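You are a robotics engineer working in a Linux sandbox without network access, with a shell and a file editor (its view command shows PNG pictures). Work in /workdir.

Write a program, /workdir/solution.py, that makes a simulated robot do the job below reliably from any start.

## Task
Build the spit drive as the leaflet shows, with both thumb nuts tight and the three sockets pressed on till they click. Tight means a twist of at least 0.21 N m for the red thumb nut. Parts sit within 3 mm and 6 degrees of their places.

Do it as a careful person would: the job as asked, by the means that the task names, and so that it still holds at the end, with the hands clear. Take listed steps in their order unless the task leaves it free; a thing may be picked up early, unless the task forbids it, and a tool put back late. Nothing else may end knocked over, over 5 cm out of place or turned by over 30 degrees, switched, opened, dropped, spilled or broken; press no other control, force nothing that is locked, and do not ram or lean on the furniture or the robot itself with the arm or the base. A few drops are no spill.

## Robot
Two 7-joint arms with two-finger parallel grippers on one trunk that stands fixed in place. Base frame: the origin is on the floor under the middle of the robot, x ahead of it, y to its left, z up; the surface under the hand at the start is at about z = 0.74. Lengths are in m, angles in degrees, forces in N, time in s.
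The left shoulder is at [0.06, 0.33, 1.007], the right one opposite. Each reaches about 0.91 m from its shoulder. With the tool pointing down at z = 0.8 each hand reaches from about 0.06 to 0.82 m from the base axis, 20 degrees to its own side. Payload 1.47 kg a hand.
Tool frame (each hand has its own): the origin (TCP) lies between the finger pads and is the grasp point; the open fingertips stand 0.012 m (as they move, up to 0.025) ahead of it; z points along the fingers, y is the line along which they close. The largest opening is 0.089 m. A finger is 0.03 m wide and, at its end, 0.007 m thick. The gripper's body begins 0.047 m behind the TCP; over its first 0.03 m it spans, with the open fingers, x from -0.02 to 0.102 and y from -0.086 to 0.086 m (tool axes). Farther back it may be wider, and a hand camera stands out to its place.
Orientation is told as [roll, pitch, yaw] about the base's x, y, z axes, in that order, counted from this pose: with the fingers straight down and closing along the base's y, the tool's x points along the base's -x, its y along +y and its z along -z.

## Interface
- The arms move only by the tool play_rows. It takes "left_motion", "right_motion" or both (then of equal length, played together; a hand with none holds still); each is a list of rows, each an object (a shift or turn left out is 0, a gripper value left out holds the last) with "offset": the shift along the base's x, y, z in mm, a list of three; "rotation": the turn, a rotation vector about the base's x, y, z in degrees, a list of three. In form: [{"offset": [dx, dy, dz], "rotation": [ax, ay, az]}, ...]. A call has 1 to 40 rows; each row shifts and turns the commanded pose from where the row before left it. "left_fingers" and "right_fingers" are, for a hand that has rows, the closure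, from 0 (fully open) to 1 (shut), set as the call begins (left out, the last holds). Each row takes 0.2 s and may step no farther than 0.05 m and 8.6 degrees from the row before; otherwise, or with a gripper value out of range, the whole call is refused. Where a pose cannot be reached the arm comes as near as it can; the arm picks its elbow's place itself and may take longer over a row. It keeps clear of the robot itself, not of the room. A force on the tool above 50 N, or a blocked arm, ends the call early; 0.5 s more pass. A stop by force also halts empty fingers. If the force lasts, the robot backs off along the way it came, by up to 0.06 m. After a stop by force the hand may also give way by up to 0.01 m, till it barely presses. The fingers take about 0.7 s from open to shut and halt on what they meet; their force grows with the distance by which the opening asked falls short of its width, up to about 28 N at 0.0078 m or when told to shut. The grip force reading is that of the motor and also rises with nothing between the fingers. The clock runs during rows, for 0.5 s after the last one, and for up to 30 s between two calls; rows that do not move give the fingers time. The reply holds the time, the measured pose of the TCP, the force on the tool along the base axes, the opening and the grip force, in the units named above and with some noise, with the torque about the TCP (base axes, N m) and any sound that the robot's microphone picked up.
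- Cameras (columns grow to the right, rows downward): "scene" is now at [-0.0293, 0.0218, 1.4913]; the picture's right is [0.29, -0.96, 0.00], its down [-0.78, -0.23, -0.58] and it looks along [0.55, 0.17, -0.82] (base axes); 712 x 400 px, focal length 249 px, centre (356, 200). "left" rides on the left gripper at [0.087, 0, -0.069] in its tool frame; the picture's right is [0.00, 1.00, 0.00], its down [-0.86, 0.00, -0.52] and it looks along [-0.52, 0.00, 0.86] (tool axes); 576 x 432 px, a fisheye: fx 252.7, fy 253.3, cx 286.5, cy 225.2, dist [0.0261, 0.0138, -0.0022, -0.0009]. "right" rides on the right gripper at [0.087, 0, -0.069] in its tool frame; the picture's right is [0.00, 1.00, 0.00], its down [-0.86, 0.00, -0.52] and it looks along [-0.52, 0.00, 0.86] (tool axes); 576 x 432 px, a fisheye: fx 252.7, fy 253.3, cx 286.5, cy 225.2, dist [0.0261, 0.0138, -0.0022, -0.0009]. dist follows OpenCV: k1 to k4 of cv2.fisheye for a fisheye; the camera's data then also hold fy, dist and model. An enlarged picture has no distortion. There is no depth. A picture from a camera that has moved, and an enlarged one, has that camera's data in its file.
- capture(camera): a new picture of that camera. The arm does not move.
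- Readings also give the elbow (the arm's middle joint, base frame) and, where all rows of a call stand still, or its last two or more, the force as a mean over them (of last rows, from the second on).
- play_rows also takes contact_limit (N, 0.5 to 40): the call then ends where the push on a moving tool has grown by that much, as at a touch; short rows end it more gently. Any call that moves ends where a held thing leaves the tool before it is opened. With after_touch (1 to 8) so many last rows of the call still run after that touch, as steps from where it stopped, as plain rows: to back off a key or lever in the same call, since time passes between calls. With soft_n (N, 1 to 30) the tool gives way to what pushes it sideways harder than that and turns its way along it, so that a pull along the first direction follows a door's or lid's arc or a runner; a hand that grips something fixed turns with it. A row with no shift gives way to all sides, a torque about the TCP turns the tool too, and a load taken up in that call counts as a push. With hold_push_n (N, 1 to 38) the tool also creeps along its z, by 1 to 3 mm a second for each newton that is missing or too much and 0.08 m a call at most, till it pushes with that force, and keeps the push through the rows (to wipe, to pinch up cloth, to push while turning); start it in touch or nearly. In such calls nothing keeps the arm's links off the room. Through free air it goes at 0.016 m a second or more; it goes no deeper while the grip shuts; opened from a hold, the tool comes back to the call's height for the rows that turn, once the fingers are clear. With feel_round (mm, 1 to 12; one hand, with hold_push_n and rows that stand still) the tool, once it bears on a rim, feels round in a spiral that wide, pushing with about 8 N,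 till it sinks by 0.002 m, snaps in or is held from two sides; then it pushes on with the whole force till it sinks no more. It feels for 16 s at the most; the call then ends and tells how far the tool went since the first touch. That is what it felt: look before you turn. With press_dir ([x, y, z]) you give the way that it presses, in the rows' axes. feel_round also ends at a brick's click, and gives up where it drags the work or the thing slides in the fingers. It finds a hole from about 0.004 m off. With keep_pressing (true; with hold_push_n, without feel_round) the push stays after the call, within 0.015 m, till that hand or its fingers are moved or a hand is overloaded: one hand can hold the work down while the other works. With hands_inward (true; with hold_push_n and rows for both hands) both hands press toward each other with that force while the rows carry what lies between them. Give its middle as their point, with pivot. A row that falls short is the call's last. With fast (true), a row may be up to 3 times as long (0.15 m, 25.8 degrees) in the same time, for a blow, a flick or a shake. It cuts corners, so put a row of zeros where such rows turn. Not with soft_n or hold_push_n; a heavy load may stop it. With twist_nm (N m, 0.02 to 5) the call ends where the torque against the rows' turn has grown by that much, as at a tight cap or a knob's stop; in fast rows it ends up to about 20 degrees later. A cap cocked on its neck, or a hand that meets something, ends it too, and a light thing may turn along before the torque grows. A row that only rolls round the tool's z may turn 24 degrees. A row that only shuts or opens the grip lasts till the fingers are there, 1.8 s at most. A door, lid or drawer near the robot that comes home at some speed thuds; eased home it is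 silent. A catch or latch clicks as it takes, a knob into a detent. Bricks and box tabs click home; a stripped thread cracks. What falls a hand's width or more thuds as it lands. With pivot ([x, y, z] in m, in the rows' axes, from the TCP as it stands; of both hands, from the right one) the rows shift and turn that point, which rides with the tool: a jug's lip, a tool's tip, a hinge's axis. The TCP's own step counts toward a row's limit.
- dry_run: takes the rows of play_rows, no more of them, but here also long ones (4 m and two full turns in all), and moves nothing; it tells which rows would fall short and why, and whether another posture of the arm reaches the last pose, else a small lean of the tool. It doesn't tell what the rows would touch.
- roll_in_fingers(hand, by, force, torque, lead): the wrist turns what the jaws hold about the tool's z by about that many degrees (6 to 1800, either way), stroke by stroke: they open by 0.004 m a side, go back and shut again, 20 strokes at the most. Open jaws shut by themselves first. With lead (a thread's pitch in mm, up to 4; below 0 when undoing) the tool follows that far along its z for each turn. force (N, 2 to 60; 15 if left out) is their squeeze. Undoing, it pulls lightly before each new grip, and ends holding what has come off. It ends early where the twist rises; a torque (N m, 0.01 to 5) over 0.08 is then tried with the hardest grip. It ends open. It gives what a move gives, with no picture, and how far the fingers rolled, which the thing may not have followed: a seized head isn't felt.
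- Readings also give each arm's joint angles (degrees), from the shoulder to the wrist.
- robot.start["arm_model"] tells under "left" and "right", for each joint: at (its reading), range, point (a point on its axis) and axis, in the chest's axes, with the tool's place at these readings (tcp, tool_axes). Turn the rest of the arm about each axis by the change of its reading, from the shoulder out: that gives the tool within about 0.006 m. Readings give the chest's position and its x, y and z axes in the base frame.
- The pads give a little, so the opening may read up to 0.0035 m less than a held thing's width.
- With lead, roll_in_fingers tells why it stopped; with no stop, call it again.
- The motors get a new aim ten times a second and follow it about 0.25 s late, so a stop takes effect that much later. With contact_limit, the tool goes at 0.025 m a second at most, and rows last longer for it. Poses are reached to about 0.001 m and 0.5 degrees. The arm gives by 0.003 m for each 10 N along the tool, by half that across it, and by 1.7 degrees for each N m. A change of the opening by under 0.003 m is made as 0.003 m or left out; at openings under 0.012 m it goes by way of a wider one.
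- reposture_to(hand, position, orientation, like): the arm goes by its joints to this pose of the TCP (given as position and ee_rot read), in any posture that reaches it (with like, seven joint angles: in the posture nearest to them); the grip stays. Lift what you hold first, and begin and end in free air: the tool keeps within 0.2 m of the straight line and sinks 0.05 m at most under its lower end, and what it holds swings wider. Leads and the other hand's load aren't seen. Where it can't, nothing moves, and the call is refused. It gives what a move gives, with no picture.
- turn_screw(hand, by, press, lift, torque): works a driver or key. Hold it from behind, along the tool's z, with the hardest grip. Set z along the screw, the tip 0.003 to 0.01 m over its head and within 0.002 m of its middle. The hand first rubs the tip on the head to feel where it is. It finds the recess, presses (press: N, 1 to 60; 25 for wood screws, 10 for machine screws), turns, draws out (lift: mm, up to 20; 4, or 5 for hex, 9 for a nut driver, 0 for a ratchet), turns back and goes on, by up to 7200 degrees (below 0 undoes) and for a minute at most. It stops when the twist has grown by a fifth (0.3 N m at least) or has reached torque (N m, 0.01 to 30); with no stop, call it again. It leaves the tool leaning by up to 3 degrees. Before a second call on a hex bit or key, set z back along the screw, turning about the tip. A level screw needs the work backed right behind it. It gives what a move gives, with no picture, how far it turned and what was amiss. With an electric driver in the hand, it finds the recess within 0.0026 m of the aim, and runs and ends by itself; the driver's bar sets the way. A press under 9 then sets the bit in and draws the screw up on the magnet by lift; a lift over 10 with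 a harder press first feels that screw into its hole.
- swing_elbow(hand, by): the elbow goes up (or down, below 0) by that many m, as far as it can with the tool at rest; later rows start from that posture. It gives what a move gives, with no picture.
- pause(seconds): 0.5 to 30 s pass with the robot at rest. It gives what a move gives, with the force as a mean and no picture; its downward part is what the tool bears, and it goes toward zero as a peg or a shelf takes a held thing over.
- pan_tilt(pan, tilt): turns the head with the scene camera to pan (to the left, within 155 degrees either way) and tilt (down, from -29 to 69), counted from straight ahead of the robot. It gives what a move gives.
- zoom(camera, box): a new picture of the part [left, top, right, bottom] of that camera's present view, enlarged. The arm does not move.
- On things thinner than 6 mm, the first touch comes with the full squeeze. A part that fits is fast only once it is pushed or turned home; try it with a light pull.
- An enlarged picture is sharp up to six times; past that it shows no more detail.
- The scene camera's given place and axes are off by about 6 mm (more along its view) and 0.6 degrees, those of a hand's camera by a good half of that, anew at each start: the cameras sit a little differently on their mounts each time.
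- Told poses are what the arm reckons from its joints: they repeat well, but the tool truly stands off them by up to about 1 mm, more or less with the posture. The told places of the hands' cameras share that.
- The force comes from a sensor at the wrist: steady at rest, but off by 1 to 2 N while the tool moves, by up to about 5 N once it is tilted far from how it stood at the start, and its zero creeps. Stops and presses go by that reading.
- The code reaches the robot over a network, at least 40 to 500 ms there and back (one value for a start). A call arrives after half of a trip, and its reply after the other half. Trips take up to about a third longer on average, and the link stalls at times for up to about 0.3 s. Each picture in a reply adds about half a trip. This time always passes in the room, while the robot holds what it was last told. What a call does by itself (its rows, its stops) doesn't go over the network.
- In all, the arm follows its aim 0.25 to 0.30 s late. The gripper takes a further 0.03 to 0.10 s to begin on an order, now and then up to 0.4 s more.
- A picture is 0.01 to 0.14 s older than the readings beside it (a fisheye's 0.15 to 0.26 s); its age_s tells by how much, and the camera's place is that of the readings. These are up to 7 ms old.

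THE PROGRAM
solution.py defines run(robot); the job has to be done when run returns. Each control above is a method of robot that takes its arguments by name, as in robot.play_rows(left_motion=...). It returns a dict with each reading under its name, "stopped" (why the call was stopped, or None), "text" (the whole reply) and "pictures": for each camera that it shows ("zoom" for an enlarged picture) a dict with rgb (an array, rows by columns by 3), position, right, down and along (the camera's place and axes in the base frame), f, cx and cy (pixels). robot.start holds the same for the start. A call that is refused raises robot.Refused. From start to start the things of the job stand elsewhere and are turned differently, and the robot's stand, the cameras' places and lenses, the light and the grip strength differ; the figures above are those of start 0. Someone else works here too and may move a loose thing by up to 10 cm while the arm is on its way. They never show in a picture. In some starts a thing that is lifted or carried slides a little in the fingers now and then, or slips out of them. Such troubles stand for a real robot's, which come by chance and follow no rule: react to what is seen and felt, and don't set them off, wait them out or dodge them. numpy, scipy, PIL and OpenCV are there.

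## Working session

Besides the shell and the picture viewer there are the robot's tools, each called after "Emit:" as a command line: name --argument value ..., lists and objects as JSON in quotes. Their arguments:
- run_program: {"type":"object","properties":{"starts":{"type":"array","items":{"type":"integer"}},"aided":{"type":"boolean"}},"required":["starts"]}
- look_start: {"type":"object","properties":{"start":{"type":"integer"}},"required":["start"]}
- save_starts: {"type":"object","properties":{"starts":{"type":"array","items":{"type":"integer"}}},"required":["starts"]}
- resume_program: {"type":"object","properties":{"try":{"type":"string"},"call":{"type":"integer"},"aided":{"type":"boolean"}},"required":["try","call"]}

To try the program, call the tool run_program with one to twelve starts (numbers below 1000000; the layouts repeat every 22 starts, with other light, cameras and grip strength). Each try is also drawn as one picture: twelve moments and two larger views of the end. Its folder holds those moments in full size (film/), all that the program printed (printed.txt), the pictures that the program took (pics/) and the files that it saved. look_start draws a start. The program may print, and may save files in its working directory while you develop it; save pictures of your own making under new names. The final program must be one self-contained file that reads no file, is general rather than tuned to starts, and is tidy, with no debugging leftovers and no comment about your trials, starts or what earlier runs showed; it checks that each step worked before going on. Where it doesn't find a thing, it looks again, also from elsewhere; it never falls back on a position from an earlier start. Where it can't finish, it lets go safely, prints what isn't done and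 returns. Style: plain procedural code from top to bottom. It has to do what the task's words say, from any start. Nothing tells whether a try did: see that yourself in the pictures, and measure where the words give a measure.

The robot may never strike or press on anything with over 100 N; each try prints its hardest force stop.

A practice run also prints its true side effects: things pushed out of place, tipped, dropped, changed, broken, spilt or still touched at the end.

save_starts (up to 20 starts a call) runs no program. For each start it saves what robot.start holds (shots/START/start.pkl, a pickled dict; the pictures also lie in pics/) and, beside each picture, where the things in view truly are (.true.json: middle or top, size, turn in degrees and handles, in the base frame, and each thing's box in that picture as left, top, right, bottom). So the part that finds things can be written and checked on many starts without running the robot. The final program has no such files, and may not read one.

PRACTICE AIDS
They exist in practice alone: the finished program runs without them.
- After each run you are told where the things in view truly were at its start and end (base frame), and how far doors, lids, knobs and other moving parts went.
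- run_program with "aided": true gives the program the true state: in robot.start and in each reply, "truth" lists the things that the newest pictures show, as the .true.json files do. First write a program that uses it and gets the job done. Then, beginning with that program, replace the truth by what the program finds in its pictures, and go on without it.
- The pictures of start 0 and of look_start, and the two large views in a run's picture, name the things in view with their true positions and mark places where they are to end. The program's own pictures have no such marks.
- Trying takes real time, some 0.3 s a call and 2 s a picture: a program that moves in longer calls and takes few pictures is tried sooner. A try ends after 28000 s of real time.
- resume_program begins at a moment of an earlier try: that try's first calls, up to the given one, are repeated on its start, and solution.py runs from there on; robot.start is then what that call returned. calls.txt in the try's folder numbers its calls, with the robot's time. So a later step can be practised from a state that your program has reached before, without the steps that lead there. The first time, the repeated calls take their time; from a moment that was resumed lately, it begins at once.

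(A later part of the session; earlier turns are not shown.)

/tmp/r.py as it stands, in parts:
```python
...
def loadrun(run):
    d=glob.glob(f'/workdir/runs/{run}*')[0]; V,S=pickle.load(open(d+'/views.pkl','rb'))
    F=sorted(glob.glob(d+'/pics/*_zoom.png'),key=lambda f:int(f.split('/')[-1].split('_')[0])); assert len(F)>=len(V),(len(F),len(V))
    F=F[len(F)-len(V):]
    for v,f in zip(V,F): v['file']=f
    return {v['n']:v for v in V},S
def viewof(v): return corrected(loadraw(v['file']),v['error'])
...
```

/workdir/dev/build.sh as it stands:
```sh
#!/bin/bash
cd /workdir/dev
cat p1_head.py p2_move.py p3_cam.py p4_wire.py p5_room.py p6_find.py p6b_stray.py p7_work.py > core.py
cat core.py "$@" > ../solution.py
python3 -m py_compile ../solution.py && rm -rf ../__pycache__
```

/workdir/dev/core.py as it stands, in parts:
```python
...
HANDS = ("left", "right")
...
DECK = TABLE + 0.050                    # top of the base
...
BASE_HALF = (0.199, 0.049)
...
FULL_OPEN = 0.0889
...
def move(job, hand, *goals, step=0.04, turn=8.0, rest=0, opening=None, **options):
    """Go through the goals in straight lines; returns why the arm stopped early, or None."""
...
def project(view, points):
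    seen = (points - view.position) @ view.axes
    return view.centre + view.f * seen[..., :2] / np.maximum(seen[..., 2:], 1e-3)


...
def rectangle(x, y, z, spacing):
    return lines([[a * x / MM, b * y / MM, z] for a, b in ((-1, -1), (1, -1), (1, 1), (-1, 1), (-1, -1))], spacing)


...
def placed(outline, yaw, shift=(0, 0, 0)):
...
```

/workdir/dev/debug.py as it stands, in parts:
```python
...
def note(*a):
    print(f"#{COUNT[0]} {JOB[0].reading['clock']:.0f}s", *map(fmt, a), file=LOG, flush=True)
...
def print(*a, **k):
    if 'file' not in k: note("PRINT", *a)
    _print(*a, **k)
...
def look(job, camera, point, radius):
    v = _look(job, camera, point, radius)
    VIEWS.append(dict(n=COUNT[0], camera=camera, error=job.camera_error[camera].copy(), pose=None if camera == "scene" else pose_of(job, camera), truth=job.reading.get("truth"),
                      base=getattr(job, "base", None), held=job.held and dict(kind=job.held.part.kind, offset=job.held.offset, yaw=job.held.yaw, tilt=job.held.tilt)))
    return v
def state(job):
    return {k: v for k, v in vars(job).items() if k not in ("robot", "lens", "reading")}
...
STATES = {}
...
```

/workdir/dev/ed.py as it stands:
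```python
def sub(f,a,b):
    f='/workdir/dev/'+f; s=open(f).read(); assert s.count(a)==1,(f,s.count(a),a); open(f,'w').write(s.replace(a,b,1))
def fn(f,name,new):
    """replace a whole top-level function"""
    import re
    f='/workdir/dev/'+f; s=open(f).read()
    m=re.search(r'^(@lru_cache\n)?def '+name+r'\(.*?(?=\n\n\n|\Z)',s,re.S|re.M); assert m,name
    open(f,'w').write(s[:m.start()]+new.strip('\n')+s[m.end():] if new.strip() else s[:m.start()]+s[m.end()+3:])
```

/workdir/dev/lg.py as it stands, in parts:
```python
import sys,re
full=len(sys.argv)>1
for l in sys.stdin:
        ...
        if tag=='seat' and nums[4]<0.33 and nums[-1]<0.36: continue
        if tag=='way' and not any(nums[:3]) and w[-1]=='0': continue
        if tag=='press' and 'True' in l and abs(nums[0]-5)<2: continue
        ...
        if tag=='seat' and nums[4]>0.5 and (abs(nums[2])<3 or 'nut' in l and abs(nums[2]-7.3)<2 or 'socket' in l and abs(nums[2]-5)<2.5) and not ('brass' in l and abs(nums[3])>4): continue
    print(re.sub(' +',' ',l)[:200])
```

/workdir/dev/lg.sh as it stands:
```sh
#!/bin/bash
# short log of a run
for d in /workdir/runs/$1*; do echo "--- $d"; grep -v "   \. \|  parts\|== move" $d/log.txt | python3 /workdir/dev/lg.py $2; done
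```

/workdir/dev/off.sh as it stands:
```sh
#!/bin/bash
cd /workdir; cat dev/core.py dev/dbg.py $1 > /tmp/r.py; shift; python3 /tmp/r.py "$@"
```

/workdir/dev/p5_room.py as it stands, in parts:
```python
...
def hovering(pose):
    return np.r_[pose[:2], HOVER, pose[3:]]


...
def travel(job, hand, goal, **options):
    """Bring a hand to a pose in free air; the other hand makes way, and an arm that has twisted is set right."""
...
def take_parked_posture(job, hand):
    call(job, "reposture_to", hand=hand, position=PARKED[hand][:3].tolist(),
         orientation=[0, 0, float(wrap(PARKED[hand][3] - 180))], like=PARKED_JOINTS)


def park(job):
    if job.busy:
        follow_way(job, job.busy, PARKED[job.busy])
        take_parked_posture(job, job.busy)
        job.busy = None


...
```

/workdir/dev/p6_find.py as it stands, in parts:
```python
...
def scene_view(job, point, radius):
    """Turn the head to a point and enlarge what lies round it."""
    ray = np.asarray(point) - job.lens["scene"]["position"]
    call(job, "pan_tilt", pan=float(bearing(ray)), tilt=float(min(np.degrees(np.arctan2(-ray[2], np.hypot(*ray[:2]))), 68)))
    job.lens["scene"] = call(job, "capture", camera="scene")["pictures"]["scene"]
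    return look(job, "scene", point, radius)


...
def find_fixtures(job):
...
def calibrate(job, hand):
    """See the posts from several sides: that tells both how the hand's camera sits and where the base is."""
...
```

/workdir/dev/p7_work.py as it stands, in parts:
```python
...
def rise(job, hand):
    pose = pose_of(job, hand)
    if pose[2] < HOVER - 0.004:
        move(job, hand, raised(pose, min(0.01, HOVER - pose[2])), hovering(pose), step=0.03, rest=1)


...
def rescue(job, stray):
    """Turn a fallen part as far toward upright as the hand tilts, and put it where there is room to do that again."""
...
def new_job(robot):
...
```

```bash
cd /workdir && dev/lg.sh 024 | cut -c1-170
```

```text
--- /workdir/runs/024_start12
#62 106s grip brass gear [ 0.113 0.844 -2.475] 3.14 0.00 0.78 [0.783 0.823 0.823]
#73 120s measure brass gear [-6.975 -9.525 0. ] 0.80
#100 166s grip brass gear [ 4.94 0.788 -0.332] -0.61 -17.47 0.66 [0.198 0.664 0.664]
#106 181s touch 14.12
#107 183s help 0 -0.58
#112 192s plan white gear 4 left [ 0.771 0.033 0.782 -25.914 24. ] [ 0.626 0.068 0.832 -15.321 24. ] 26.91
#118 203s grip white gear [-1.913 0.788 0.169] -6.95 0.00 0.55 [0.548 0.571 0.571]
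#124 211s touch 9.40
#125 212s help 0 9.20
#126 216s help 1 9.10
#127 220s help 2 -0.90
#143 256s touch 17.60
#144 258s help 0 13.10
#145 259s touch 9.80
#146 260s help 0 9.50
#147 264s help 1 0.00
#165 295s touch 48.10
#166 296s help 0 32.90
#179 321s PRINT the sleeve slipped out of the fingers; trying again
#194 354s stray sleeve [ 352.119 -318.237 748.5 ] [-0.942 -0.06 -0.33 ] 0.29
#194 354s PRINT no sleeve is where one seemed to be; trying again
#198 364s hunch sleeve 1.42 [ 0.375 -0.644 0.75 ]
#204 383s stray sleeve [ 404.944 -636.962 755.5 ] [0.06 0.942 0.33 ] 0.28
#208 395s hunch sleeve 1.37 [0.666 0.196 0.804]
#214 415s stray sleeve [660.169 199.658 790. ] [ 0.995 0. -0.097] 0.38
#216 422s hunch sleeve 1.21 [0.513 0.119 0.75 ]
#222 437s stray sleeve [488.169 90.658 765. ] [ 0.048 -0.999 0. ] 0.31
#224 443s hunch sleeve 1.33 [0.623 0.211 0.812]
#230 461s stray sleeve [625.669 230.658 785.374] [-0.002 -0.989 0.145] 0.33
#238 482s stray sleeve [490.919 11.858 749.025] [-0.598 -0.801 0.035] 0.71
#238 482s PRINT A sleeve has fallen over; standing it up.
#238 482s PRINT there is no room to take the fallen sleeve; trying again
#246 505s hunch sleeve 1.36 [0.613 0.064 0.827]
#254 533s stray sleeve [628.169 82.658 833. ] [ 0. -0.145 -0.989] 0.27
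#256 540s hunch sleeve 1.40 [0.498 0.011 0.75 ]
#262 561s stray sleeve [490.669 12.158 748.525] [-0.611 -0.792 -0.012] 0.69
#262 561s PRINT A sleeve has fallen over; standing it up.
#262 561s PRINT there is no room to take the fallen sleeve; trying again
#270 584s hunch sleeve 1.39 [0.613 0.066 0.828]
#278 612s stray sleeve [614.169 53.158 828.252] [0.635 0.773 0. ] 0.22
#280 619s hunch sleeve 1.45 [0.498 0.011 0.75 ]
#286 642s stray sleeve [490.669 11.658 749.025] [-0.599 -0.8 0.035] 0.71
#286 642s PRINT A sleeve has fallen over; standing it up.
#286 642s PRINT there is no room to take the fallen sleeve; trying again
#302 685s stray sleeve [341.219 -91.392 744. ] [ 0.096 -0.922 0.376] 0.29
#302 685s PRINT no sleeve is where one seemed to be; trying again
#308 702s hunch sleeve 1.36 [ 0.253 -0.144 0.75 ]
#314 720s stray sleeve [ 269.944 -146.962 751. ] [1. 0. 0.] 0.25
#318 734s hunch sleeve 1.49 [0.666 0.194 0.804]
#324 754s stray sleeve [660.669 199.658 790.5 ] [0.999 0. 0.048] 0.44
#324 754s PRINT A sleeve has fallen over; standing it up.
#324 754s PRINT there is no room to take the fallen sleeve; trying again
#332 779s hunch sleeve 1.37 [ 0.703 -0.136 0.75 ]
#340 806s stray sleeve [ 692.169 -160.342 794.626] [ 0.825 -0.05 -0.564] 0.28
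#344 821s hunch sleeve 1.46 [0.666 0.194 0.804]
#350 841s stray sleeve [661.169 199.658 790.5 ] [0.999 0. 0.048] 0.38
#358 860s stray sleeve [489.419 117.008 738.5 ] [0.025 0.999 0.048] 0.18
#358 860s PRINT no sleeve is where one seemed to be; trying again
#374 900s stray sleeve [490.919 12.258 748.5 ] [-0.626 -0.78 0. ] 0.68
#374 900s PRINT A sleeve has fallen over; standing it up.
#374 900s PRINT there is no room to take the fallen sleeve; trying again
#382 922s hunch sleeve 1.27 [ 0.613 -0.039 0.828]
#390 948s stray sleeve [618.669 -28.342 814.6 ] [0.858 0.504 0.097] 0.20
#394 965s hunch sleeve 1.48 [0.666 0.194 0.804]
#400 985s stray sleeve [660.169 199.658 790.5 ] [ 0.995 0. -0.097] 0.36
#402 992s hunch sleeve 1.24 [0.513 0.116 0.75 ]
#408 1008s stray sleeve [488.169 91.158 765. ] [-0.048 0.994 -0.096] 0.28
#416 1027s stray sleeve [245.869 120.883 755. ] [-0.994 -0.048 -0.096] 0.29
#416 1027s PRINT no sleeve is where one seemed to be; trying again
#424 1048s hunch sleeve 1.05 [ 0.278 -0.149 0.75 ]
#432 1070s stray sleeve [ 285.169 -154.842 744. ] [ 0.999 0.025 -0.048] 0.34
#436 1084s hunch sleeve 1.48 [0.498 0.011 0.75 ]
#442 1107s stray sleeve [490.669 12.158 748.525] [-0.599 -0.8 0.035] 0.69
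#442 1107s PRINT A sleeve has fallen over; standing it up.
#442 1107s PRINT there is no room to take the fallen sleeve; trying again
#450 1129s hunch sleeve 1.37 [0.613 0.066 0.828]
#458 1159s stray sleeve [603.669 44.158 811.152] [-0.866 -0.017 0.499] 0.22
#460 1167s hunch sleeve 1.47 [0.498 0.011 0.75 ]
#466 1188s stray sleeve [491.169 12.158 747.5 ] [-0.605 -0.795 -0.043] 0.70
#466 1188s PRINT A sleeve has fallen over; standing it up.
#466 1188s PRINT Giving up: there is no room to take the fallen sleeve.
#468 1198s PRINT Not done: sleeve, bar, thumb nut, socket
#468 1198s END real 1109.43
--- /workdir/runs/024_start16
#62 99s grip brass gear [-0.147 -0.113 -3.486] 1.82 0.61 0.82 [0.321 0.817 0.82 ]
#96 150s grip brass gear [ 8.406 -0.056 -4.231] 0.36 -26.20 0.61 [0.179 0.362 0.614]
#116 193s grip white gear [-1.294 -0.45 0.787] 6.35 0.00 0.60 [0.603 0.597 0.597]
#152 253s PRINT the sleeve slipped out of the fingers; trying again
#180 298s touch 48.60
#181 299s help 0 44.00
#193 322s stray sleeve [204.775 57.716 759.5 ] [-0.982 -0.029 0.186] 0.22
#193 322s PRINT no sleeve is where one seemed to be; trying again
#201 344s hunch sleeve 1.12 [0.484 0.196 0.778]
#207 359s stray sleeve [506.075 200.041 762.5 ] [ 0.966 -0.098 0.238] 0.43
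#207 359s PRINT A sleeve has fallen over; standing it up.
#207 359s PRINT there is no room to take the fallen sleeve; trying again
#215 381s hunch sleeve 1.29 [0.521 0.373 0.75 ]
#221 400s stray sleeve [519.575 373.541 748.5 ] [ 0.465 0.884 -0.048] 0.70
#221 400s PRINT A sleeve has fallen over; standing it up.
#221 400s rescue left [ 0.524 0.381 0.772 62.278 -30. ] 80.00 0.04 14.26
#237 432s stray sleeve [557.081 440.687 752. ] [ 0. 0.048 -0.999] 0.73
#237 432s PRINT A sleeve has fallen over; standing it up.
#237 432s rescue left [ 0.563 0.444 0.772 30. -20. ] 70.00 0.04 98.87
#238 437s PRINT the left hand was stopped on its way: the arm does not reach there; trying again
#252 470s stray sleeve [557.35 440.341 752. ] [ 0. 0. -1.] 0.82
#252 470s PRINT A sleeve has fallen over; standing it up.
#252 470s rescue left [ 0.565 0.44 0.772 0.155 -20. ] 70.00 0.04 97.60
#259 485s PRINT the fingers did not get the sleeve; trying again
#274 516s stray sleeve [534.7 517.666 752. ] [ 0. -0. 1.] 0.84
#286 546s touch 47.50
#287 548s help 0 32.80
#288 549s touch 32.90
#289 550s help 0 26.30
#290 552s touch 4.70
#291 554s help 0 -0.40
#294 556s seat sleeve [ 0.3 1. -2.9] 156.23 0.49 [ 0.375 1.5 -3.969] 0.48
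#297 560s way out [-15. -0.018 0. ] 0
#297 560s slant 3.56 1.78 [ 0.486 0.089 0.772 -94.171 0. 12. ]
#309 587s plan bar 3 right [ 0.475 0.082 0.776 86.213 13. ] [ 0.576 0.104 0.838 90.07 13. ] 100.56
#323 606s touch 12.31
#324 607s help 0 12.31
#325 610s help 1 -0.09
#407 1031s touch 3.40
#408 1033s help 0 2.20
#409 1049s help 1 -0.40
#445 1097s touch 2.80
#446 1098s help 0 2.50
#447 1109s help 1 0.00
#484 1164s touch 4.10
#485 1166s help 0 1.90
#504 1189s PRINT The spit drive is built.
#504 1189s END real 1183.91
--- /workdir/runs/024_start8
#34 58s base [-1. 6.5] 89.78 0.34
#68 114s touch 17.60
#69 116s help 0 11.30
#124 213s grip white gear [-0.113 -1.969 0.787] 0.00 0.00 0.57 [0.573 0.576 0.382]
#132 223s seat white gear [ 1.3 -0.8 3.3] -12.96 0.82 [-0.094 -0.656 0.437] 0.82
#187 328s way out [-9. 0.001 0. ] 0
#187 328s slant 9.97 4.98 [ 0.481 -0.031 0.773 89.012 0. -12. ]
#257 586s grip thumb nut [-0.563 -2.081 0.844] 0.00 0.00 0.88 [0.877 0.878 0.652]
#284 776s grip socket [-0.675 -1.969 0.506] 0.36 0.00 0.83 [0.826 0.827 0.832]
#290 784s touch 2.80
#291 785s help 0 2.40
#292 802s help 1 -0.40
#322 854s PRINT the socket slipped out of the fingers; trying again
#335 885s hunch socket 1.37 [ 0.427 -0.129 0.754]
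#341 899s stray socket [ 426.654 -130.341 753.5 ] [-0.269 0.963 0.005] 0.85
#341 899s PRINT A socket has fallen over; standing it up.
#341 899s rescue right [ 0.423 -0.118 0.772 105.595 -30. ] 80.00 0.05 -2.76
#356 935s stray socket [ 479.037 -341.589 757. ] [0. 0. 1.] 0.81
#363 953s PRINT the right hand was stopped on its way: the arm does not reach there; trying again
#374 973s PRINT the right hand was stopped on its way: the arm does not reach there; trying again
#383 988s PRINT something is in the fingers' way to the socket; trying again
#393 1005s PRINT the right hand was stopped on its way: the arm does not reach there; trying again
#406 1027s PRINT the right hand was stopped on its way: the arm does not reach there; trying again
#415 1043s PRINT something is in the fingers' way to the socket; trying again
#423 1058s PRINT the right hand was stopped on its way: the arm does not reach there; trying again
#432 1072s PRINT something is in the fingers' way to the socket; trying again
#441 1089s PRINT the right hand was stopped on its way: the arm does not reach there; trying again
#453 1110s PRINT the right hand was stopped on its way: the arm does not reach there; trying again
#476 1152s touch 2.60
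#477 1154s help 0 2.10
#478 1171s help 1 -0.90
#481 1174s PRINT Giving up: the socket does not sit right on its post.
#484 1182s PRINT Not done: socket
#484 1182s END real 1117.92
--- /workdir/runs/024_start9
#45 90s calib left 6 20 15 [ 1.502 -2.976 4.632 -2.518 4.637 2.221] [625.605 109.622 90.05 ]
#107 220s plan white gear 4 left [ 0.729 -0.057 0.782 -22.1 24. ] [ 0.626 0.166 0.832 -13.743 24. ] 27.21
#154 319s touch 9.10
#155 321s help 0 0.00
#174 361s touch 32.60
#175 363s help 0 24.80
#176 365s touch 6.70
#177 367s help 0 -0.10
#180 371s seat sleeve [ 0.4 1. -2.5] 167.85 0.48 [ 0.375 0.938 -2.375] 0.48
#201 409s plan thumb nut 6 left [ 0.658 -0.174 0.774 -42. 24. ] [ 0.625 0.288 0.865 -5.95 24. ] 29.28
#209 431s PRINT the thumb nut slipped out of the fingers; trying again
#220 458s hunch thumb nut 1.02 [0.366 0.482 0.755]
#226 474s stray thumb nut [359.605 468.122 751. ] [0.978 0.023 0.209] 0.29
#228 483s hunch thumb nut 1.00 None
#232 494s hunch thumb nut 1.00 None
#234 498s hunch thumb nut 1.00 None
#236 505s hunch thumb nut 1.00 None
#238 511s hunch thumb nut 1.71 [ 0.593 -0.298 0.772]
#246 533s stray thumb nut [ 584.105 -309.878 753. ] [ 0. -0.036 0.999] 0.89
#250 550s hunch thumb nut 1.36 [ 0.598 -0.316 0.774]
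#256 566s stray thumb nut [ 583.79 -309.873 753. ] [-0.035 -0.036 0.999] 0.89
#260 580s hunch thumb nut 1.00 None
#262 586s hunch thumb nut 1.75 [ 0.58 -0.294 0.772]
#270 608s stray thumb nut [ 583.79 -309.873 752. ] [ 0. -0.071 0.997] 0.89
#274 625s hunch thumb nut 1.00 None
#278 637s hunch thumb nut 1.00 None
#280 643s hunch thumb nut 1.00 None
#282 649s hunch thumb nut 1.00 None
#286 663s hunch thumb nut 1.00 None
#290 675s hunch thumb nut 1.21 [ 0.593 -0.296 0.774]
#296 693s stray thumb nut [ 584.29 -309.873 752.5 ] [-0.037 -0. 0.999] 0.91
#298 699s hunch thumb nut 1.33 [ 0.575 -0.296 0.774]
#304 718s stray thumb nut [ 584.29 -309.873 752.5 ] [-0.036 -0.071 0.997] 0.89
#308 736s hunch thumb nut 1.00 None
#313 748s hunch thumb nut 1.00 None
#316 752s hunch thumb nut 1.00 None
#321 769s plan thumb nut 6 right [ 0.589 -0.305 0.77 42. 0. ] [ 0.419 0.207 0.77 101.744 0. ] 39.65 RELAY
#368 1012s PRINT no thumb nut is where one seemed to be; trying again
#374 1029s hunch thumb nut 1.00 None
#378 1041s hunch thumb nut 1.53 [0.641 0.285 0.859]
#384 1056s stray thumb nut [628.105 314.622 804. ] [-0. -0.99 -0.142] 0.27
#386 1064s hunch thumb nut 1.00 None
#388 1071s hunch thumb nut 1.35 [0.621 0.302 0.849]
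#394 1089s stray thumb nut [599.105 269.622 838.8 ] [0.999 0. 0.036] 0.30
#396 1097s hunch thumb nut 1.11 [0.613 0.277 0.854]
#402 1114s stray thumb nut [599.605 283.622 803. ] [1. 0. 0.] 0.27
#404 1122s hunch thumb nut 1.00 None
#408 1138s hunch thumb nut 1.00 None
#410 1143s hunch thumb nut 1.00 None
#412 1149s hunch thumb nut 1.00 None
#416 1164s hunch thumb nut 1.00 None
#418 1170s hunch thumb nut 1.00 None
#420 1176s hunch thumb nut 1.00 None
#422 1182s hunch thumb nut 1.00 None
#426 1196s hunch thumb nut 1.00 None
#430 1209s hunch thumb nut 1.00 None
#432 1214s hunch thumb nut 1.00 None
#434 1220s hunch thumb nut 1.00 None
#439 1232s hunch thumb nut 1.00 None
#442 1238s hunch thumb nut 1.00 None
#445 1244s hunch thumb nut 1.00 None
#445 1244s PRINT no loose thumb nut is to be seen; trying again
#451 1262s hunch thumb nut 1.00 None
#453 1270s hunch thumb nut 1.00 None
#457 1282s hunch thumb nut 1.00 None
#459 1289s hunch thumb nut 1.00 None
#461 1296s hunch thumb nut 1.00 None
#463 1303s hunch thumb nut 1.00 None
#467 1317s hunch thumb nut 1.00 None
#469 1322s hunch thumb nut 1.00 None
#471 1329s hunch thumb nut 1.00 None
#475 1342s hunch thumb nut 1.00 None
#479 1354s hunch thumb nut 1.00 None
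#481 1360s hunch thumb nut 1.00 None
#483 1366s hunch thumb nut 1.00 None
#487 1381s hunch thumb nut 1.00 None
#491 1395s hunch thumb nut 1.00 None
#493 1400s hunch thumb nut 1.00 None
#495 1406s hunch thumb nut 1.00 None
#500 1418s hunch thumb nut 1.00 None
#503 1423s hunch thumb nut 1.00 None
#506 1428s hunch thumb nut 1.00 None
#506 1428s PRINT no loose thumb nut is to be seen; trying again
#512 1446s hunch thumb nut 1.00 None
#514 1453s hunch thumb nut 1.00 None
#518 1466s hunch thumb nut 1.00 None
#520 1472s hunch thumb nut 1.00 None
#522 1479s hunch thumb nut 1.00 None
#524 1486s hunch thumb nut 1.00 None
#528 1500s hunch thumb nut 1.00 None
#530 1505s hunch thumb nut 1.00 None
#532 1511s hunch thumb nut 1.00 None
#536 1525s hunch thumb nut 1.00 None
#540 1537s hunch thumb nut 1.00 None
#542 1543s hunch thumb nut 1.00 None
#544 1548s hunch thumb nut 1.00 None
#548 1563s hunch thumb nut 1.00 None
#552 1575s hunch thumb nut 1.00 None
#554 1581s hunch thumb nut 1.00 None
#556 1587s hunch thumb nut 1.00 None
#561 1597s hunch thumb nut 1.00 None
#564 1602s hunch thumb nut 1.00 None
#567 1608s hunch thumb nut 1.00 None
#567 1608s PRINT no loose thumb nut is to be seen; trying again
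#573 1624s hunch thumb nut 1.00 None
#575 1632s hunch thumb nut 1.00 None
#579 1645s hunch thumb nut 1.00 None
#581 1650s hunch thumb nut 1.00 None
#583 1656s hunch thumb nut 1.00 None
#585 1663s hunch thumb nut 1.00 None
#589 1677s hunch thumb nut 1.00 None
#591 1682s hunch thumb nut 1.00 None
#593 1688s hunch thumb nut 1.00 None
#597 1703s hunch thumb nut 1.00 None
#601 1715s hunch thumb nut 1.00 None
#603 1721s hunch thumb nut 1.00 None
#605 1727s hunch thumb nut 1.00 None
#609 1742s hunch thumb nut 1.00 None
#613 1756s hunch thumb nut 1.00 None
#615 1761s hunch thumb nut 1.00 None
#617 1767s hunch thumb nut 1.00 None
#622 1779s hunch thumb nut 1.00 None
#625 1784s hunch thumb nut 1.08 [0.563 0.221 0.786]
#631 1803s stray thumb nut [581.79 244.127 804. ] [-0.998 0.041 -0.04 ] 0.25
#636 1814s hunch thumb nut 1.00 None
#636 1814s PRINT no loose thumb nut is to be seen; trying again
#642 1830s hunch thumb nut 1.00 None
#644 1838s hunch thumb nut 1.00 None
#648 1851s hunch thumb nut 1.00 None
#650 1857s hunch thumb nut 1.00 None
#652 1864s hunch thumb nut 1.00 None
#654 1871s hunch thumb nut 1.00 None
#658 1885s hunch thumb nut 1.00 None
#660 1890s hunch thumb nut 1.00 None
#662 1896s hunch thumb nut 1.00 None
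#666 1910s hunch thumb nut 1.00 None
#670 1924s hunch thumb nut 1.00 None
#672 1930s hunch thumb nut 1.00 None
#674 1936s hunch thumb nut 1.00 None
#678 1951s hunch thumb nut 1.00 None
#682 1964s hunch thumb nut 1.00 None
#684 1969s hunch thumb nut 1.00 None
#686 1975s hunch thumb nut 1.00 None
#691 1987s hunch thumb nut 1.00 None
#694 1992s hunch thumb nut 1.00 None
#697 1998s hunch thumb nut 1.00 None
#697 1998s PRINT no loose thumb nut is to be seen; trying again
#703 2016s hunch thumb nut 1.00 None
#705 2023s hunch thumb nut 1.00 None
#709 2035s hunch thumb nut 1.00 None
#711 2041s hunch thumb nut 1.00 None
#713 2048s hunch thumb nut 1.00 None
#715 2055s hunch thumb nut 1.00 None
#719 2068s hunch thumb nut 1.00 None
#721 2073s hunch thumb nut 1.00 None
#723 2079s hunch thumb nut 1.00 None
#727 2094s hunch thumb nut 1.00 None
#731 2106s hunch thumb nut 1.00 None
#733 2111s hunch thumb nut 1.00 None
#735 2117s hunch thumb nut 1.01 [0.571 0.25 0.803]
#743 2141s stray thumb nut [581.105 237.622 798. ] [ 0.997 -0.043 0.07 ] 0.22
#745 2148s hunch thumb nut 1.00 None
#749 2164s hunch thumb nut 1.00 None
#751 2169s hunch thumb nut 1.00 None
#753 2174s hunch thumb nut 1.00 None
#758 2186s hunch thumb nut 1.00 None
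#761 2191s hunch thumb nut 1.00 None
#764 2196s hunch thumb nut 1.00 None
#764 2196s PRINT no loose thumb nut is to be seen; trying again
#770 2212s hunch thumb nut 1.00 None
#772 2219s hunch thumb nut 1.00 None
#776 2230s hunch thumb nut 1.00 None
#778 2236s hunch thumb nut 1.00 None
#780 2243s hunch thumb nut 1.00 None
#782 2249s hunch thumb nut 1.00 None
#786 2263s hunch thumb nut 1.00 None
#788 2268s hunch thumb nut 1.00 None
#790 2274s hunch thumb nut 1.00 None
#794 2288s hunch thumb nut 1.00 None
#798 2302s hunch thumb nut 1.00 None
#800 2307s hunch thumb nut 1.00 None
#802 2313s hunch thumb nut 1.00 None
#806 2328s hunch thumb nut 1.00 None
#810 2342s hunch thumb nut 1.00 None
#812 2348s hunch thumb nut 1.00 None
#814 2354s hunch thumb nut 1.00 None
#819 2366s hunch thumb nut 1.00 None
#822 2371s hunch thumb nut 1.00 None
#825 2376s hunch thumb nut 1.00 None
#825 2376s PRINT no loose thumb nut is to be seen; trying again
#831 2394s hunch thumb nut 1.00 None
#833 2401s hunch thumb nut 1.00 None
#837 2414s hunch thumb nut 1.00 None
#839 2421s hunch thumb nut 1.00 None
#841 2428s hunch thumb nut 1.00 None
#843 2435s hunch thumb nut 1.00 None
#847 2449s hunch thumb nut 1.00 None
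#849 2454s hunch thumb nut 1.00 None
#851 2460s hunch thumb nut 1.00 None
#855 2474s hunch thumb nut 1.00 None
#859 2488s hunch thumb nut 1.00 None
#861 2493s hunch thumb nut 1.00 None
#863 2499s hunch thumb nut 1.00 None
#867 2514s hunch thumb nut 1.00 None
#871 2527s hunch thumb nut 1.00 None
#873 2532s hunch thumb nut 1.00 None
#875 2539s hunch thumb nut 1.00 None
#880 2551s hunch thumb nut 1.00 None
#883 2556s hunch thumb nut 1.00 None
#886 2562s hunch thumb nut 1.00 None
#886 2562s PRINT no loose thumb nut is to be seen; trying again
#892 2579s hunch thumb nut 1.00 None
#894 2587s hunch thumb nut 1.00 None
#898 2599s hunch thumb nut 1.00 None
#900 2605s hunch thumb nut 1.00 None
#902 2611s hunch thumb nut 1.00 None
#904 2617s hunch thumb nut 1.00 None
#908 2630s hunch thumb nut 1.00 None
#910 2634s hunch thumb nut 1.00 None
#912 2640s hunch thumb nut 1.00 None
#916 2653s hunch thumb nut 1.00 None
#920 2665s hunch thumb nut 1.00 None
#922 2670s hunch thumb nut 1.00 None
#924 2676s hunch thumb nut 1.00 None
#928 2690s hunch thumb nut 1.00 None
#932 2704s hunch thumb nut 1.00 None
#934 2709s hunch thumb nut 1.00 None
#936 2715s hunch thumb nut 1.00 None
#941 2726s hunch thumb nut 1.00 None
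#944 2731s hunch thumb nut 1.00 None
#947 2736s hunch thumb nut 1.00 None
#947 2736s PRINT no loose thumb nut is to be seen; trying again
#953 2754s hunch thumb nut 1.00 None
#955 2762s hunch thumb nut 1.00 None
#959 2775s hunch thumb nut 1.00 None
#961 2781s hunch thumb nut 1.00 None
#963 2788s hunch thumb nut 1.00 None
#965 2795s hunch thumb nut 1.00 None
#969 2809s hunch thumb nut 1.00 None
#971 2814s hunch thumb nut 1.00 None
#973 2819s hunch thumb nut 1.00 None
#977 2832s hunch thumb nut 1.00 None
#981 2844s hunch thumb nut 1.00 None
#983 2849s hunch thumb nut 1.00 None
#985 2855s hunch thumb nut 1.00 None
#989 2868s hunch thumb nut 1.00 None
#993 2881s hunch thumb nut 1.00 None
#995 2886s hunch thumb nut 1.00 None
#997 2893s hunch thumb nut 1.00 None
#1002 2905s hunch thumb nut 1.00 None
#1005 2910s hunch thumb nut 1.00 None
#1008 2916s hunch thumb nut 1.00 None
#1008 2916s PRINT Giving up: no loose thumb nut is to be seen.
#1008 2916s PRINT Not done: thumb nut, socket
#1008 2916s END real 2481.19
```

```bash
cd /workdir && python3 - <<'E'
s=open('dev/lg.py').read()
s=s.replace("        if tag=='way'","        if tag=='hunch' or tag=='stray' and nums[-1]<0.4 or tag in('touch','help') and abs(nums[-1])<50 and 'v' not in ARG: continue\n        if tag=='way'")
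s=s.replace("full=len(sys.argv)>1","ARG=' '.join(sys.argv[1:]); full='full' in ARG; N=0")
s=s.replace("    print(re.sub(' +',' ',l)[:200])","    N+=1\n    if N<=30 or full or 'END' in l or 'EXC' in l: print(re.sub(' +',' ',l)[:150])")
open('dev/lg.py','w').write(s)
E
for x in "12 179" "16 152" "8 322" "9 209"; do set -- $x; awk -v k=$2 '{n=substr($1,2)+0} n>=k-1 && n<=k' runs/024_start$1/log.txt | grep -v " parts\|PRINT" | sed 's/  */ /g' | cut -c1-260; grep "plan" runs/024_start$1/log.txt | awk -v k=$2 '{n=substr($1,2)+0} n<=k' | tail -1| sed 's/  */ /g'; done; awk '{n=substr($1,2)+0} n>=357 && n<=366' runs/024_start8/log.txt | grep -v " parts" | sed 's/  */ /g' | cut -c1-200
```

```text
#178 319s . play r 1 {'right_fingers': 1.0} [525.2 23.7 772.3 35.8 -4.2] F [0.2, 0.2, 0.6] w 0.02 J [ 6 47 40 93 -34 57 22] 
#179 321s . play r 23 {} [522.6 -16.2 807.5 47.1 -4.1] F [0.2, 0.0, 0.1] w 0.00 J [ -4 41 46 100 -34 59 9] ['stopped in row 6 (right hand): the held thing left the tool; the commanded pose is now the measured one']
#174 312s plan sleeve 0 right [ 0.526 0.024 0.772 36. -4. ] [ 0.626 -0.167 0.822 90.149 -4. ] 10.15 
#151 250s . play l 1 {'left_fingers': 1.0} [528.2 386.7 772.2 5.9 -4. ] F [-0.3, 0.1, 0.0] w 0.02 J [-29 23 22 124 -14 40 9] 
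#152 253s . play l 28 {} [495.1 339.7 807.7 -40.4 -4.1] F [-0.2, 0.5, -0.1] w 0.00 J [-31 12 31 132 -14 41 -30] ['stopped in row 11 (left hand): the held thing left the tool; the commanded pose is now the measured one']
#147 243s plan sleeve 6 left [ 0.528 0.387 0.772 6. -4. ] [ 0.575 0.289 0.822 -89.94 -4. ] 12.06 
#321 849s . play r 1 {'right_fingers': 1.0} [ 533.4 -358.4 773.3 -2. 0.1] F [-0.2, -0.1, 0.6] w 0.03 J [-27 21 23 127 -15 34 10] 
#322 854s . play r 38 {} [ 457.6 -130.5 808.5 17.5 -0.1] F [-0.4, -0.4, 0.0] w 0.00 J [-14 14 40 133 -14 38 20] ['stopped in row 23 (right hand): the held thing left the tool; the commanded pose is now the measured one']
#317 842s plan socket 3 right [ 0.533 -0.359 0.773 -2.219 0. ] [ 0.574 0.009 0.863 29.962 0. ] 1.25 
#208 422s . play l 1 {'left_fingers': 1.0} [ 657.4 -173.4 774. -42.1 23.8] F [-0.4, 0.2, -0.4] w 0.03 J [ 35 63 9 61 -10 33 3] 
#209 431s . play l 40 {} [512.1 285.7 819.3 -6.3 24. ] F [0.3, -0.1, -0.1] w 0.00 J [ 3 4 2 152 -2 0 0] ['stopped in row 39 (left hand): the held thing left the tool; the commanded pose is now the measured one']
#201 409s plan thumb nut 6 left [ 0.658 -0.174 0.774 -42. 24. ] [ 0.625 0.288 0.865 -5.95 24. ] 29.28 
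#357 939s . play r 3 {'right_fingers': 0.33} [ 479.3 -341. 910.5 48.9 -0.3] F [-0.2, 0.2, 0.2] w 0.06 J [ -52 70 98 105 112 -93 -174] 
#358 939s measure socket [-0.525 0. 0. ] 0.92
#358 939s plan socket 3 right [ 0.479 -0.342 0.773 49.661 0. ] [ 0.575 0.009 0.863 59.993 0. ] 1.81 
#359 942s . play r 1 {'right_fingers': 0.58} [ 478.6 -342.1 909.5 49.4 0.1] F [-0.2, 0.2, 0.3] w 0.04 J [ -53 70 98 106 111 -92 -175] 
#360 943s . play r 3 {} [ 477.9 -341.1 826.5 49.7 0. ] F [-0.4, 0.1, 0.0] w 0.04 J [ -53 72 88 111 107 -82 -173] 
#361 946s . play r 2 {'contact_limit': 5} [ 478.6 -341.8 772.3 49.7 0. ] F [-0.1, 0.3, 0.2] w 0.04 J [ -52 74 82 112 102 -77 -172] 
#362 947s . play r 1 {'right_fingers': 1.0} [ 478.6 -341.9 772.5 49.7 0.1] F [-0.2, 0.2, 0.4] w 0.03 J [ -52 74 82 112 102 -77 -172] 
#363 953s . play r 32 {} [502.4 8.6 865. 59.7 0.3] F [-0.3, 0.4, -0.3] w 0.03 J [ 17 76 82 48 105 -93 -175] 
#363 953s PRINT the right hand was stopped on its way: the arm does not reach there; trying again
#364 955s . play r 6 {} [440. 18. 806.2 59.6 -0. ] F [-0.2, 0.0, -0.1] w 0.03 J [ 8 76 80 78 106 -83 -156] 
#365 957s . play r 2 {'contact_limit': 5} [440.2 20.9 772.6 59.7 0. ] F [-0.3, 0.0, 0.7] w 0.03 J [ 9 78 77 78 105 -80 -156] ['stopped in row 2 (right hand): the force on the tool changed by as much a
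#366 958s . play r 1 {'right_fingers': 0.58} [440.2 20.9 772.5 59.7 0. ] F [-0.2, 0.1, 0.2] w 0.04 J [ 9 78 77 78 105 -80 -156] 
```

```bash
cd /workdir/dev
cat > x_under.py <<'E'
def run(robot):
    job = new_job(robot); JOB[0]=job
    try:
        for h in HANDS: take_parked_posture(job,h)
        find_fixtures(job); calibrate(job,"right")
        b=job.base
        for dy,head in ((-0.05,150),(0.1,170),(-0.05,-130)):
            p=np.array([b[0]-0.13,b[1]+dy,0.825,head,0.])
            travel(job,"right",hovering(p),opening=FULL_OPEN); move(job,"right",p,contact_limit=5,rest=2)
            look(job,"right",np.r_[b[0],b[1]+dy,0.76],0.2); rise(job,"right")
        park(job)
        scene_view(job,np.r_[b[:2],0.76],0.25)
    except Exception: note("EXC", traceback.format_exc())
    STATES[0]=pickle.dumps(state(job)); pickle.dump((VIEWS, STATES), open("views.pkl", "wb"))
E
./build.sh debug.py x_under.py
```

```text
(no output)
```

Emit:
run_program --starts '[9]' --aided true

```text
start 9: the program ran to its end; ended at 59 s after 28 calls; force stops 0; side effects: none; picture: runs/025_start9/film.png
truly, at the start (base frame, m): large brass gear middle [0.543, 0.525, 0.763], turned -55.0 degrees; large brass gear middle [0.732, 0.392, 0.763], turned 71.0 degrees; large brass gear middle [0.518, 0.333, 0.763], turned 156.0 degrees; small white gear middle [0.727, -0.057, 0.752], turned 98.0 degrees; spacer sleeve middle [0.582, 0.427, 0.753], turned 175.0 degrees; small white gear middle [0.456, -0.174, 0.752], turned -109.0 degrees; spacer sleeve middle [0.459, 0.522, 0.753], turned 177.0 degrees; blue bearing bar middle [0.518, 0.071, 0.758], turned -83.0 degrees; red thumb nut middle [0.657, -0.174, 0.749], turned -174.0 degrees; red thumb nut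 middle [0.583, -0.311, 0.749], turned -155.0 degrees; black spit socket middle [0.54, -0.237, 0.756], turned -82.0 degrees; black spit socket middle [0.616, -0.386, 0.756], turned -7.0 degrees; black spit socket middle [0.405, 0.075, 0.756], turned -69.0 degrees; bar rest middle [0.518, 0.071, 0.747], turned -83.0 degrees
truly, at the end (base frame, m): large brass gear middle [0.543, 0.525, 0.763], turned -55.0 degrees; large brass gear middle [0.732, 0.392, 0.763], turned 71.0 degrees; large brass gear middle [0.518, 0.333, 0.763], turned 156.0 degrees; small white gear middle [0.727, -0.057, 0.752], turned 98.0 degrees; spacer sleeve middle [0.582, 0.427, 0.753], turned 175.0 degrees; small white gear middle [0.456, -0.174, 0.752], turned -109.0 degrees; spacer sleeve middle [0.459, 0.522, 0.753], turned 177.0 degrees; blue bearing bar middle [0.518, 0.071, 0.758], turned -83.0 degrees; red thumb nut middle [0.657, -0.174, 0.749], turned -174.0 degrees; red thumb nut middle [0.583, -0.311, 0.749], turned -155.0 degrees; black spit socket middle [0.54, -0.237, 0.756], turned -82.0 degrees; black spit socket middle [0.616, -0.386, 0.756], turned -7.0 degrees; black spit socket middle [0.405, 0.075, 0.756], turned -69.0 degrees; bar rest middle [0.518, 0.071, 0.747], turned -83.0 degrees; leaflet middle [0.904, -0.017, 0.873], turned -96.0 degrees
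```

```bash
cd /workdir/dev && grep -A8 EXC ../runs/025*/log.txt | tail -3; cat > t_v.py <<'E'
V,S=loadrun('025'); job=SimpleNamespace(**pickle.loads(S[0])); ns=sorted(V)[-4:]
ims=[]
for n in ns[:3]:
    v=viewof(V[n]); im=v.rgb.copy()
    for z in (0,-5,-50):
        o=placed(rectangle(*BASE_HALF,z,12),job.base[2],np.r_[job.base[:2],DECK])
        for u in project(v,o[:,:3]):
            if abs(u).max()<2000: cv2.circle(im,tuple(np.round(u).astype(int).tolist()),1,(0,255,255),-1)
    ims.append(im)
V2,_=loadrun('024_start12'); V3,_=loadrun('024_start9')
ims+=[viewof(V2[n]).rgb for n in (234,238)]+[viewof(V3[627]).rgb]
cv2.imwrite('/tmp/g.png',np.vstack([np.hstack([cv2.resize(i,(500,500)) for i in ims[k:k+3]]) for k in (0,3)])[...,::-1])
print([(t['centre'],t['tilt']) for t in V3[627]['truth'] if 'nut' in t['name']])
E
./off.sh dev/t_v.py
```

```text
    ~~~~~~~~~~^^^^^^^^^^^^^^^^^^^^^^^^^^^^
  File "solution.py", line 586, in follow_way
    stopped = move(job, hand, *free_ways(job, hand, start, goal, points)[0][0][1:], **options)
[([0.583, 0.241, 0.749], 180), ([0.625, 0.288, 0.833], 0)]
```

View /tmp/g.png

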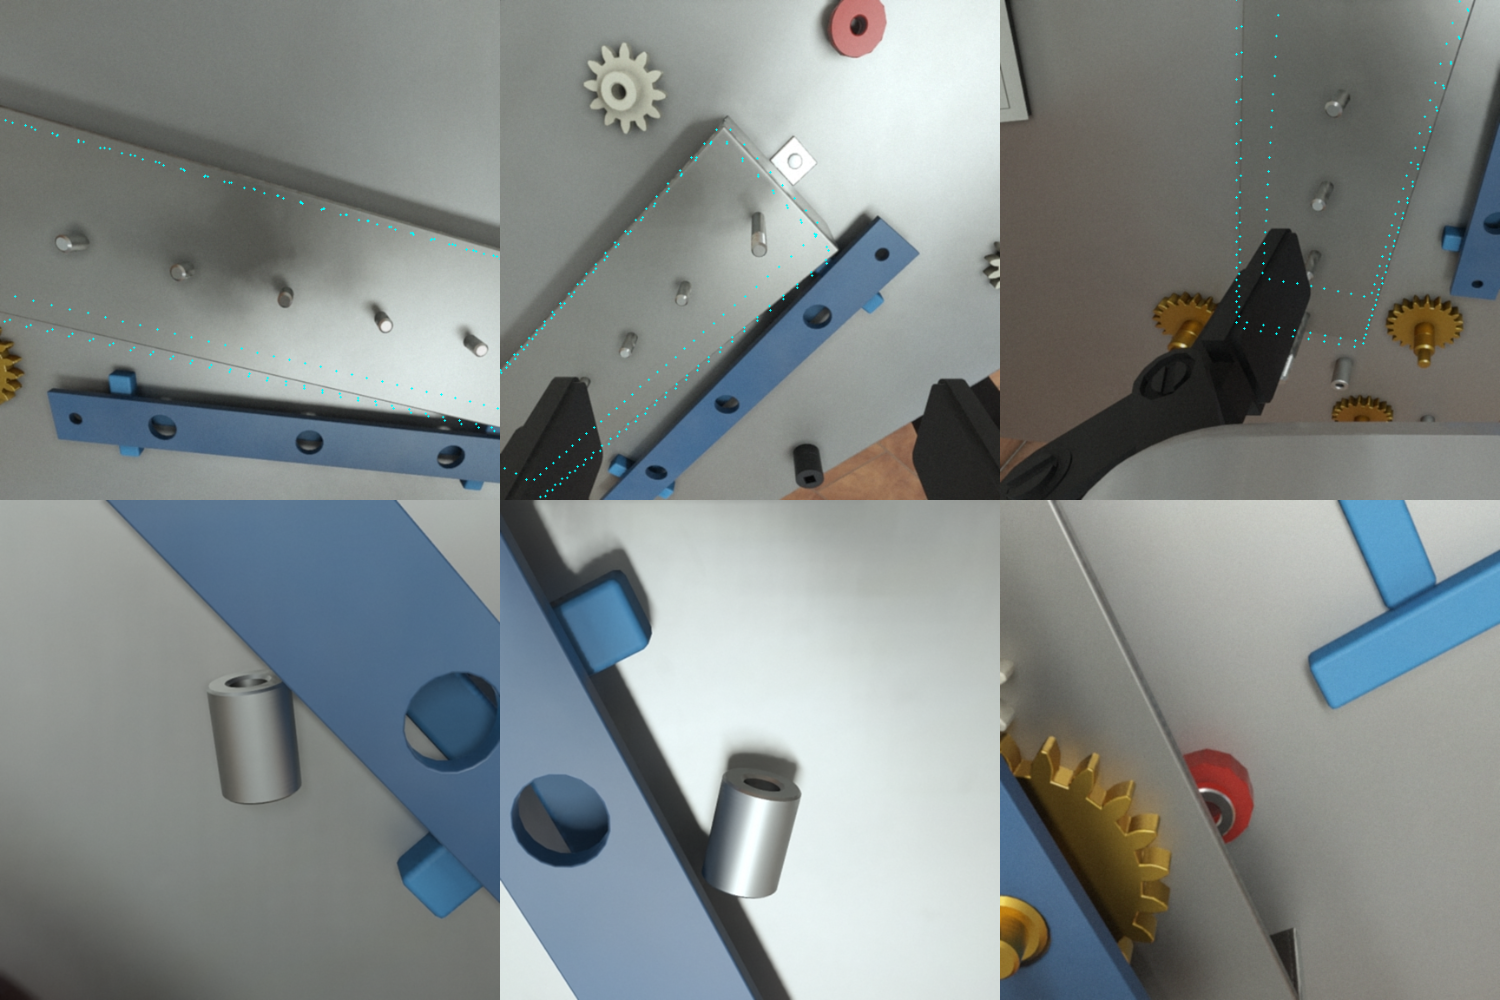

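```bash
cd /workdir/dev && grep -A30 EXC ../runs/025*/log.txt | grep -v "^ *[~^]*$" | cut -c1-150 | tail -12; grep "  \. " ../runs/025*/log.txt | tail -2 | sed 's/  */ /g' | cut -c1-170
```

```text
#28 59s EXC Traceback (most recent call last):
  File "solution.py", line 1721, in run
    travel(job,"right",hovering(p),opening=FULL_OPEN); move(job,"right",p,contact_limit=5,rest=2)
  File "solution.py", line 574, in travel
    follow_way(job, hand, goal, **options)
  File "solution.py", line 586, in follow_way
    stopped = move(job, hand, *free_ways(job, hand, start, goal, points)[0][0][1:], **options)
  File "solution.py", line 550, in free_ways
    raise Trouble("there is no free way for the hand")
<run_path>.Trouble: there is no free way for the hand
#26 56s . play r 5 {'contact_limit': 5} [495.6 61.9 825.3 149.7 0.2] F [-0.1, 0.4, 0.0] w 0.09 J [ 13 36 35 97 -24 54 -92] 
#28 59s . play r 5 {} [495.5 62. 910.3 149.7 0.2] F [0.0, 0.3, -0.3] w 0.09 J [ 12 30 38 92 -20 64 -95] 
```

```bash
cd /workdir/dev && sed -i 's/((-0.05,150),(0.1,170),(-0.05,-130))/((-0.15,170),(0.0,175),(-0.1,-120))/; s/b\[0\]-0.13,b\[1\]+dy,0.825/b[0]-0.15,b[1]+dy,0.805/' x_under.py && ./build.sh debug.py x_under.py
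```

```text
(no output)
```

Emit:
run_program --starts '[9]' --aided true

```text
start 9: the program ran to its end; ended at 96 s after 41 calls; force stops 0; side effects: none; picture: runs/026_start9/film.png
truly, at the start (base frame, m): large brass gear middle [0.543, 0.525, 0.763], turned -55.0 degrees; large brass gear middle [0.732, 0.392, 0.763], turned 71.0 degrees; large brass gear middle [0.518, 0.333, 0.763], turned 156.0 degrees; small white gear middle [0.727, -0.057, 0.752], turned 98.0 degrees; spacer sleeve middle [0.582, 0.427, 0.753], turned 175.0 degrees; small white gear middle [0.456, -0.174, 0.752], turned -109.0 degrees; spacer sleeve middle [0.459, 0.522, 0.753], turned 177.0 degrees; blue bearing bar middle [0.518, 0.071, 0.758], turned -83.0 degrees; red thumb nut middle [0.657, -0.174, 0.749], turned -174.0 degrees; red thumb nut middle [0.583, -0.311, 0.749], turned -155.0 degrees; black spit socket middle [0.54, -0.237, 0.756], turned -82.0 degrees; black spit socket middle [0.616, -0.386, 0.756], turned -7.0 degrees; black spit socket middle [0.405, 0.075, 0.756], turned -69.0 degrees; bar rest middle [0.518, 0.071, 0.747], turned -83.0 degrees
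truly, at the end (base frame, m): large brass gear middle [0.543, 0.525, 0.763], turned -55.0 degrees; large brass gear middle [0.732, 0.392, 0.763], turned 71.0 degrees; large brass gear middle [0.518, 0.333, 0.763], turned 156.0 degrees; small white gear middle [0.727, -0.057, 0.752], turned 98.0 degrees; spacer sleeve middle [0.582, 0.427, 0.753], turned 175.0 degrees; small white gear middle [0.456, -0.174, 0.752], turned -109.0 degrees; spacer sleeve middle [0.459, 0.522, 0.753], turned 177.0 degrees; blue bearing bar middle [0.518, 0.071, 0.758], turned -83.0 degrees; red thumb nut middle [0.657, -0.174, 0.749], turned -174.0 degrees; red thumb nut middle [0.583, -0.311, 0.749], turned -155.0 degrees; black spit socket middle [0.54, -0.237, 0.756], turned -82.0 degrees; black spit socket middle [0.616, -0.386, 0.756], turned -7.0 degrees; black spit socket middle [0.405, 0.075, 0.756], turned -69.0 degrees
```

```bash
cd /workdir/dev && grep -c EXC ../runs/026*/log.txt; cat > t_v.py <<'E'
V,S=loadrun('026'); job=SimpleNamespace(**pickle.loads(S[0])); ns=sorted(V)[-4:]
ims=[]
for n in ns:
    v=viewof(V[n]); im=v.rgb.copy()
    for z in (0,-5,-50):
        o=placed(rectangle(*BASE_HALF,z,20),job.base[2],np.r_[job.base[:2],DECK])
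        for u in project(v,o[:,:3]):
            if abs(u).max()<2000 and n!=ns[-1]: cv2.circle(im,tuple(np.round(u).astype(int).tolist()),1,(0,255,255),-1)
    ims.append(cv2.resize(im,(640,640 if n!=ns[-1] else 360)))
ims[-1]=np.vstack([ims[-1],np.zeros((280,640,3),np.uint8)])
cv2.imwrite('/tmp/g.png',np.vstack([np.hstack(ims[k:k+2]) for k in (0,2)])[...,::-1])
E
./off.sh dev/t_v.py
```

```text
0
```

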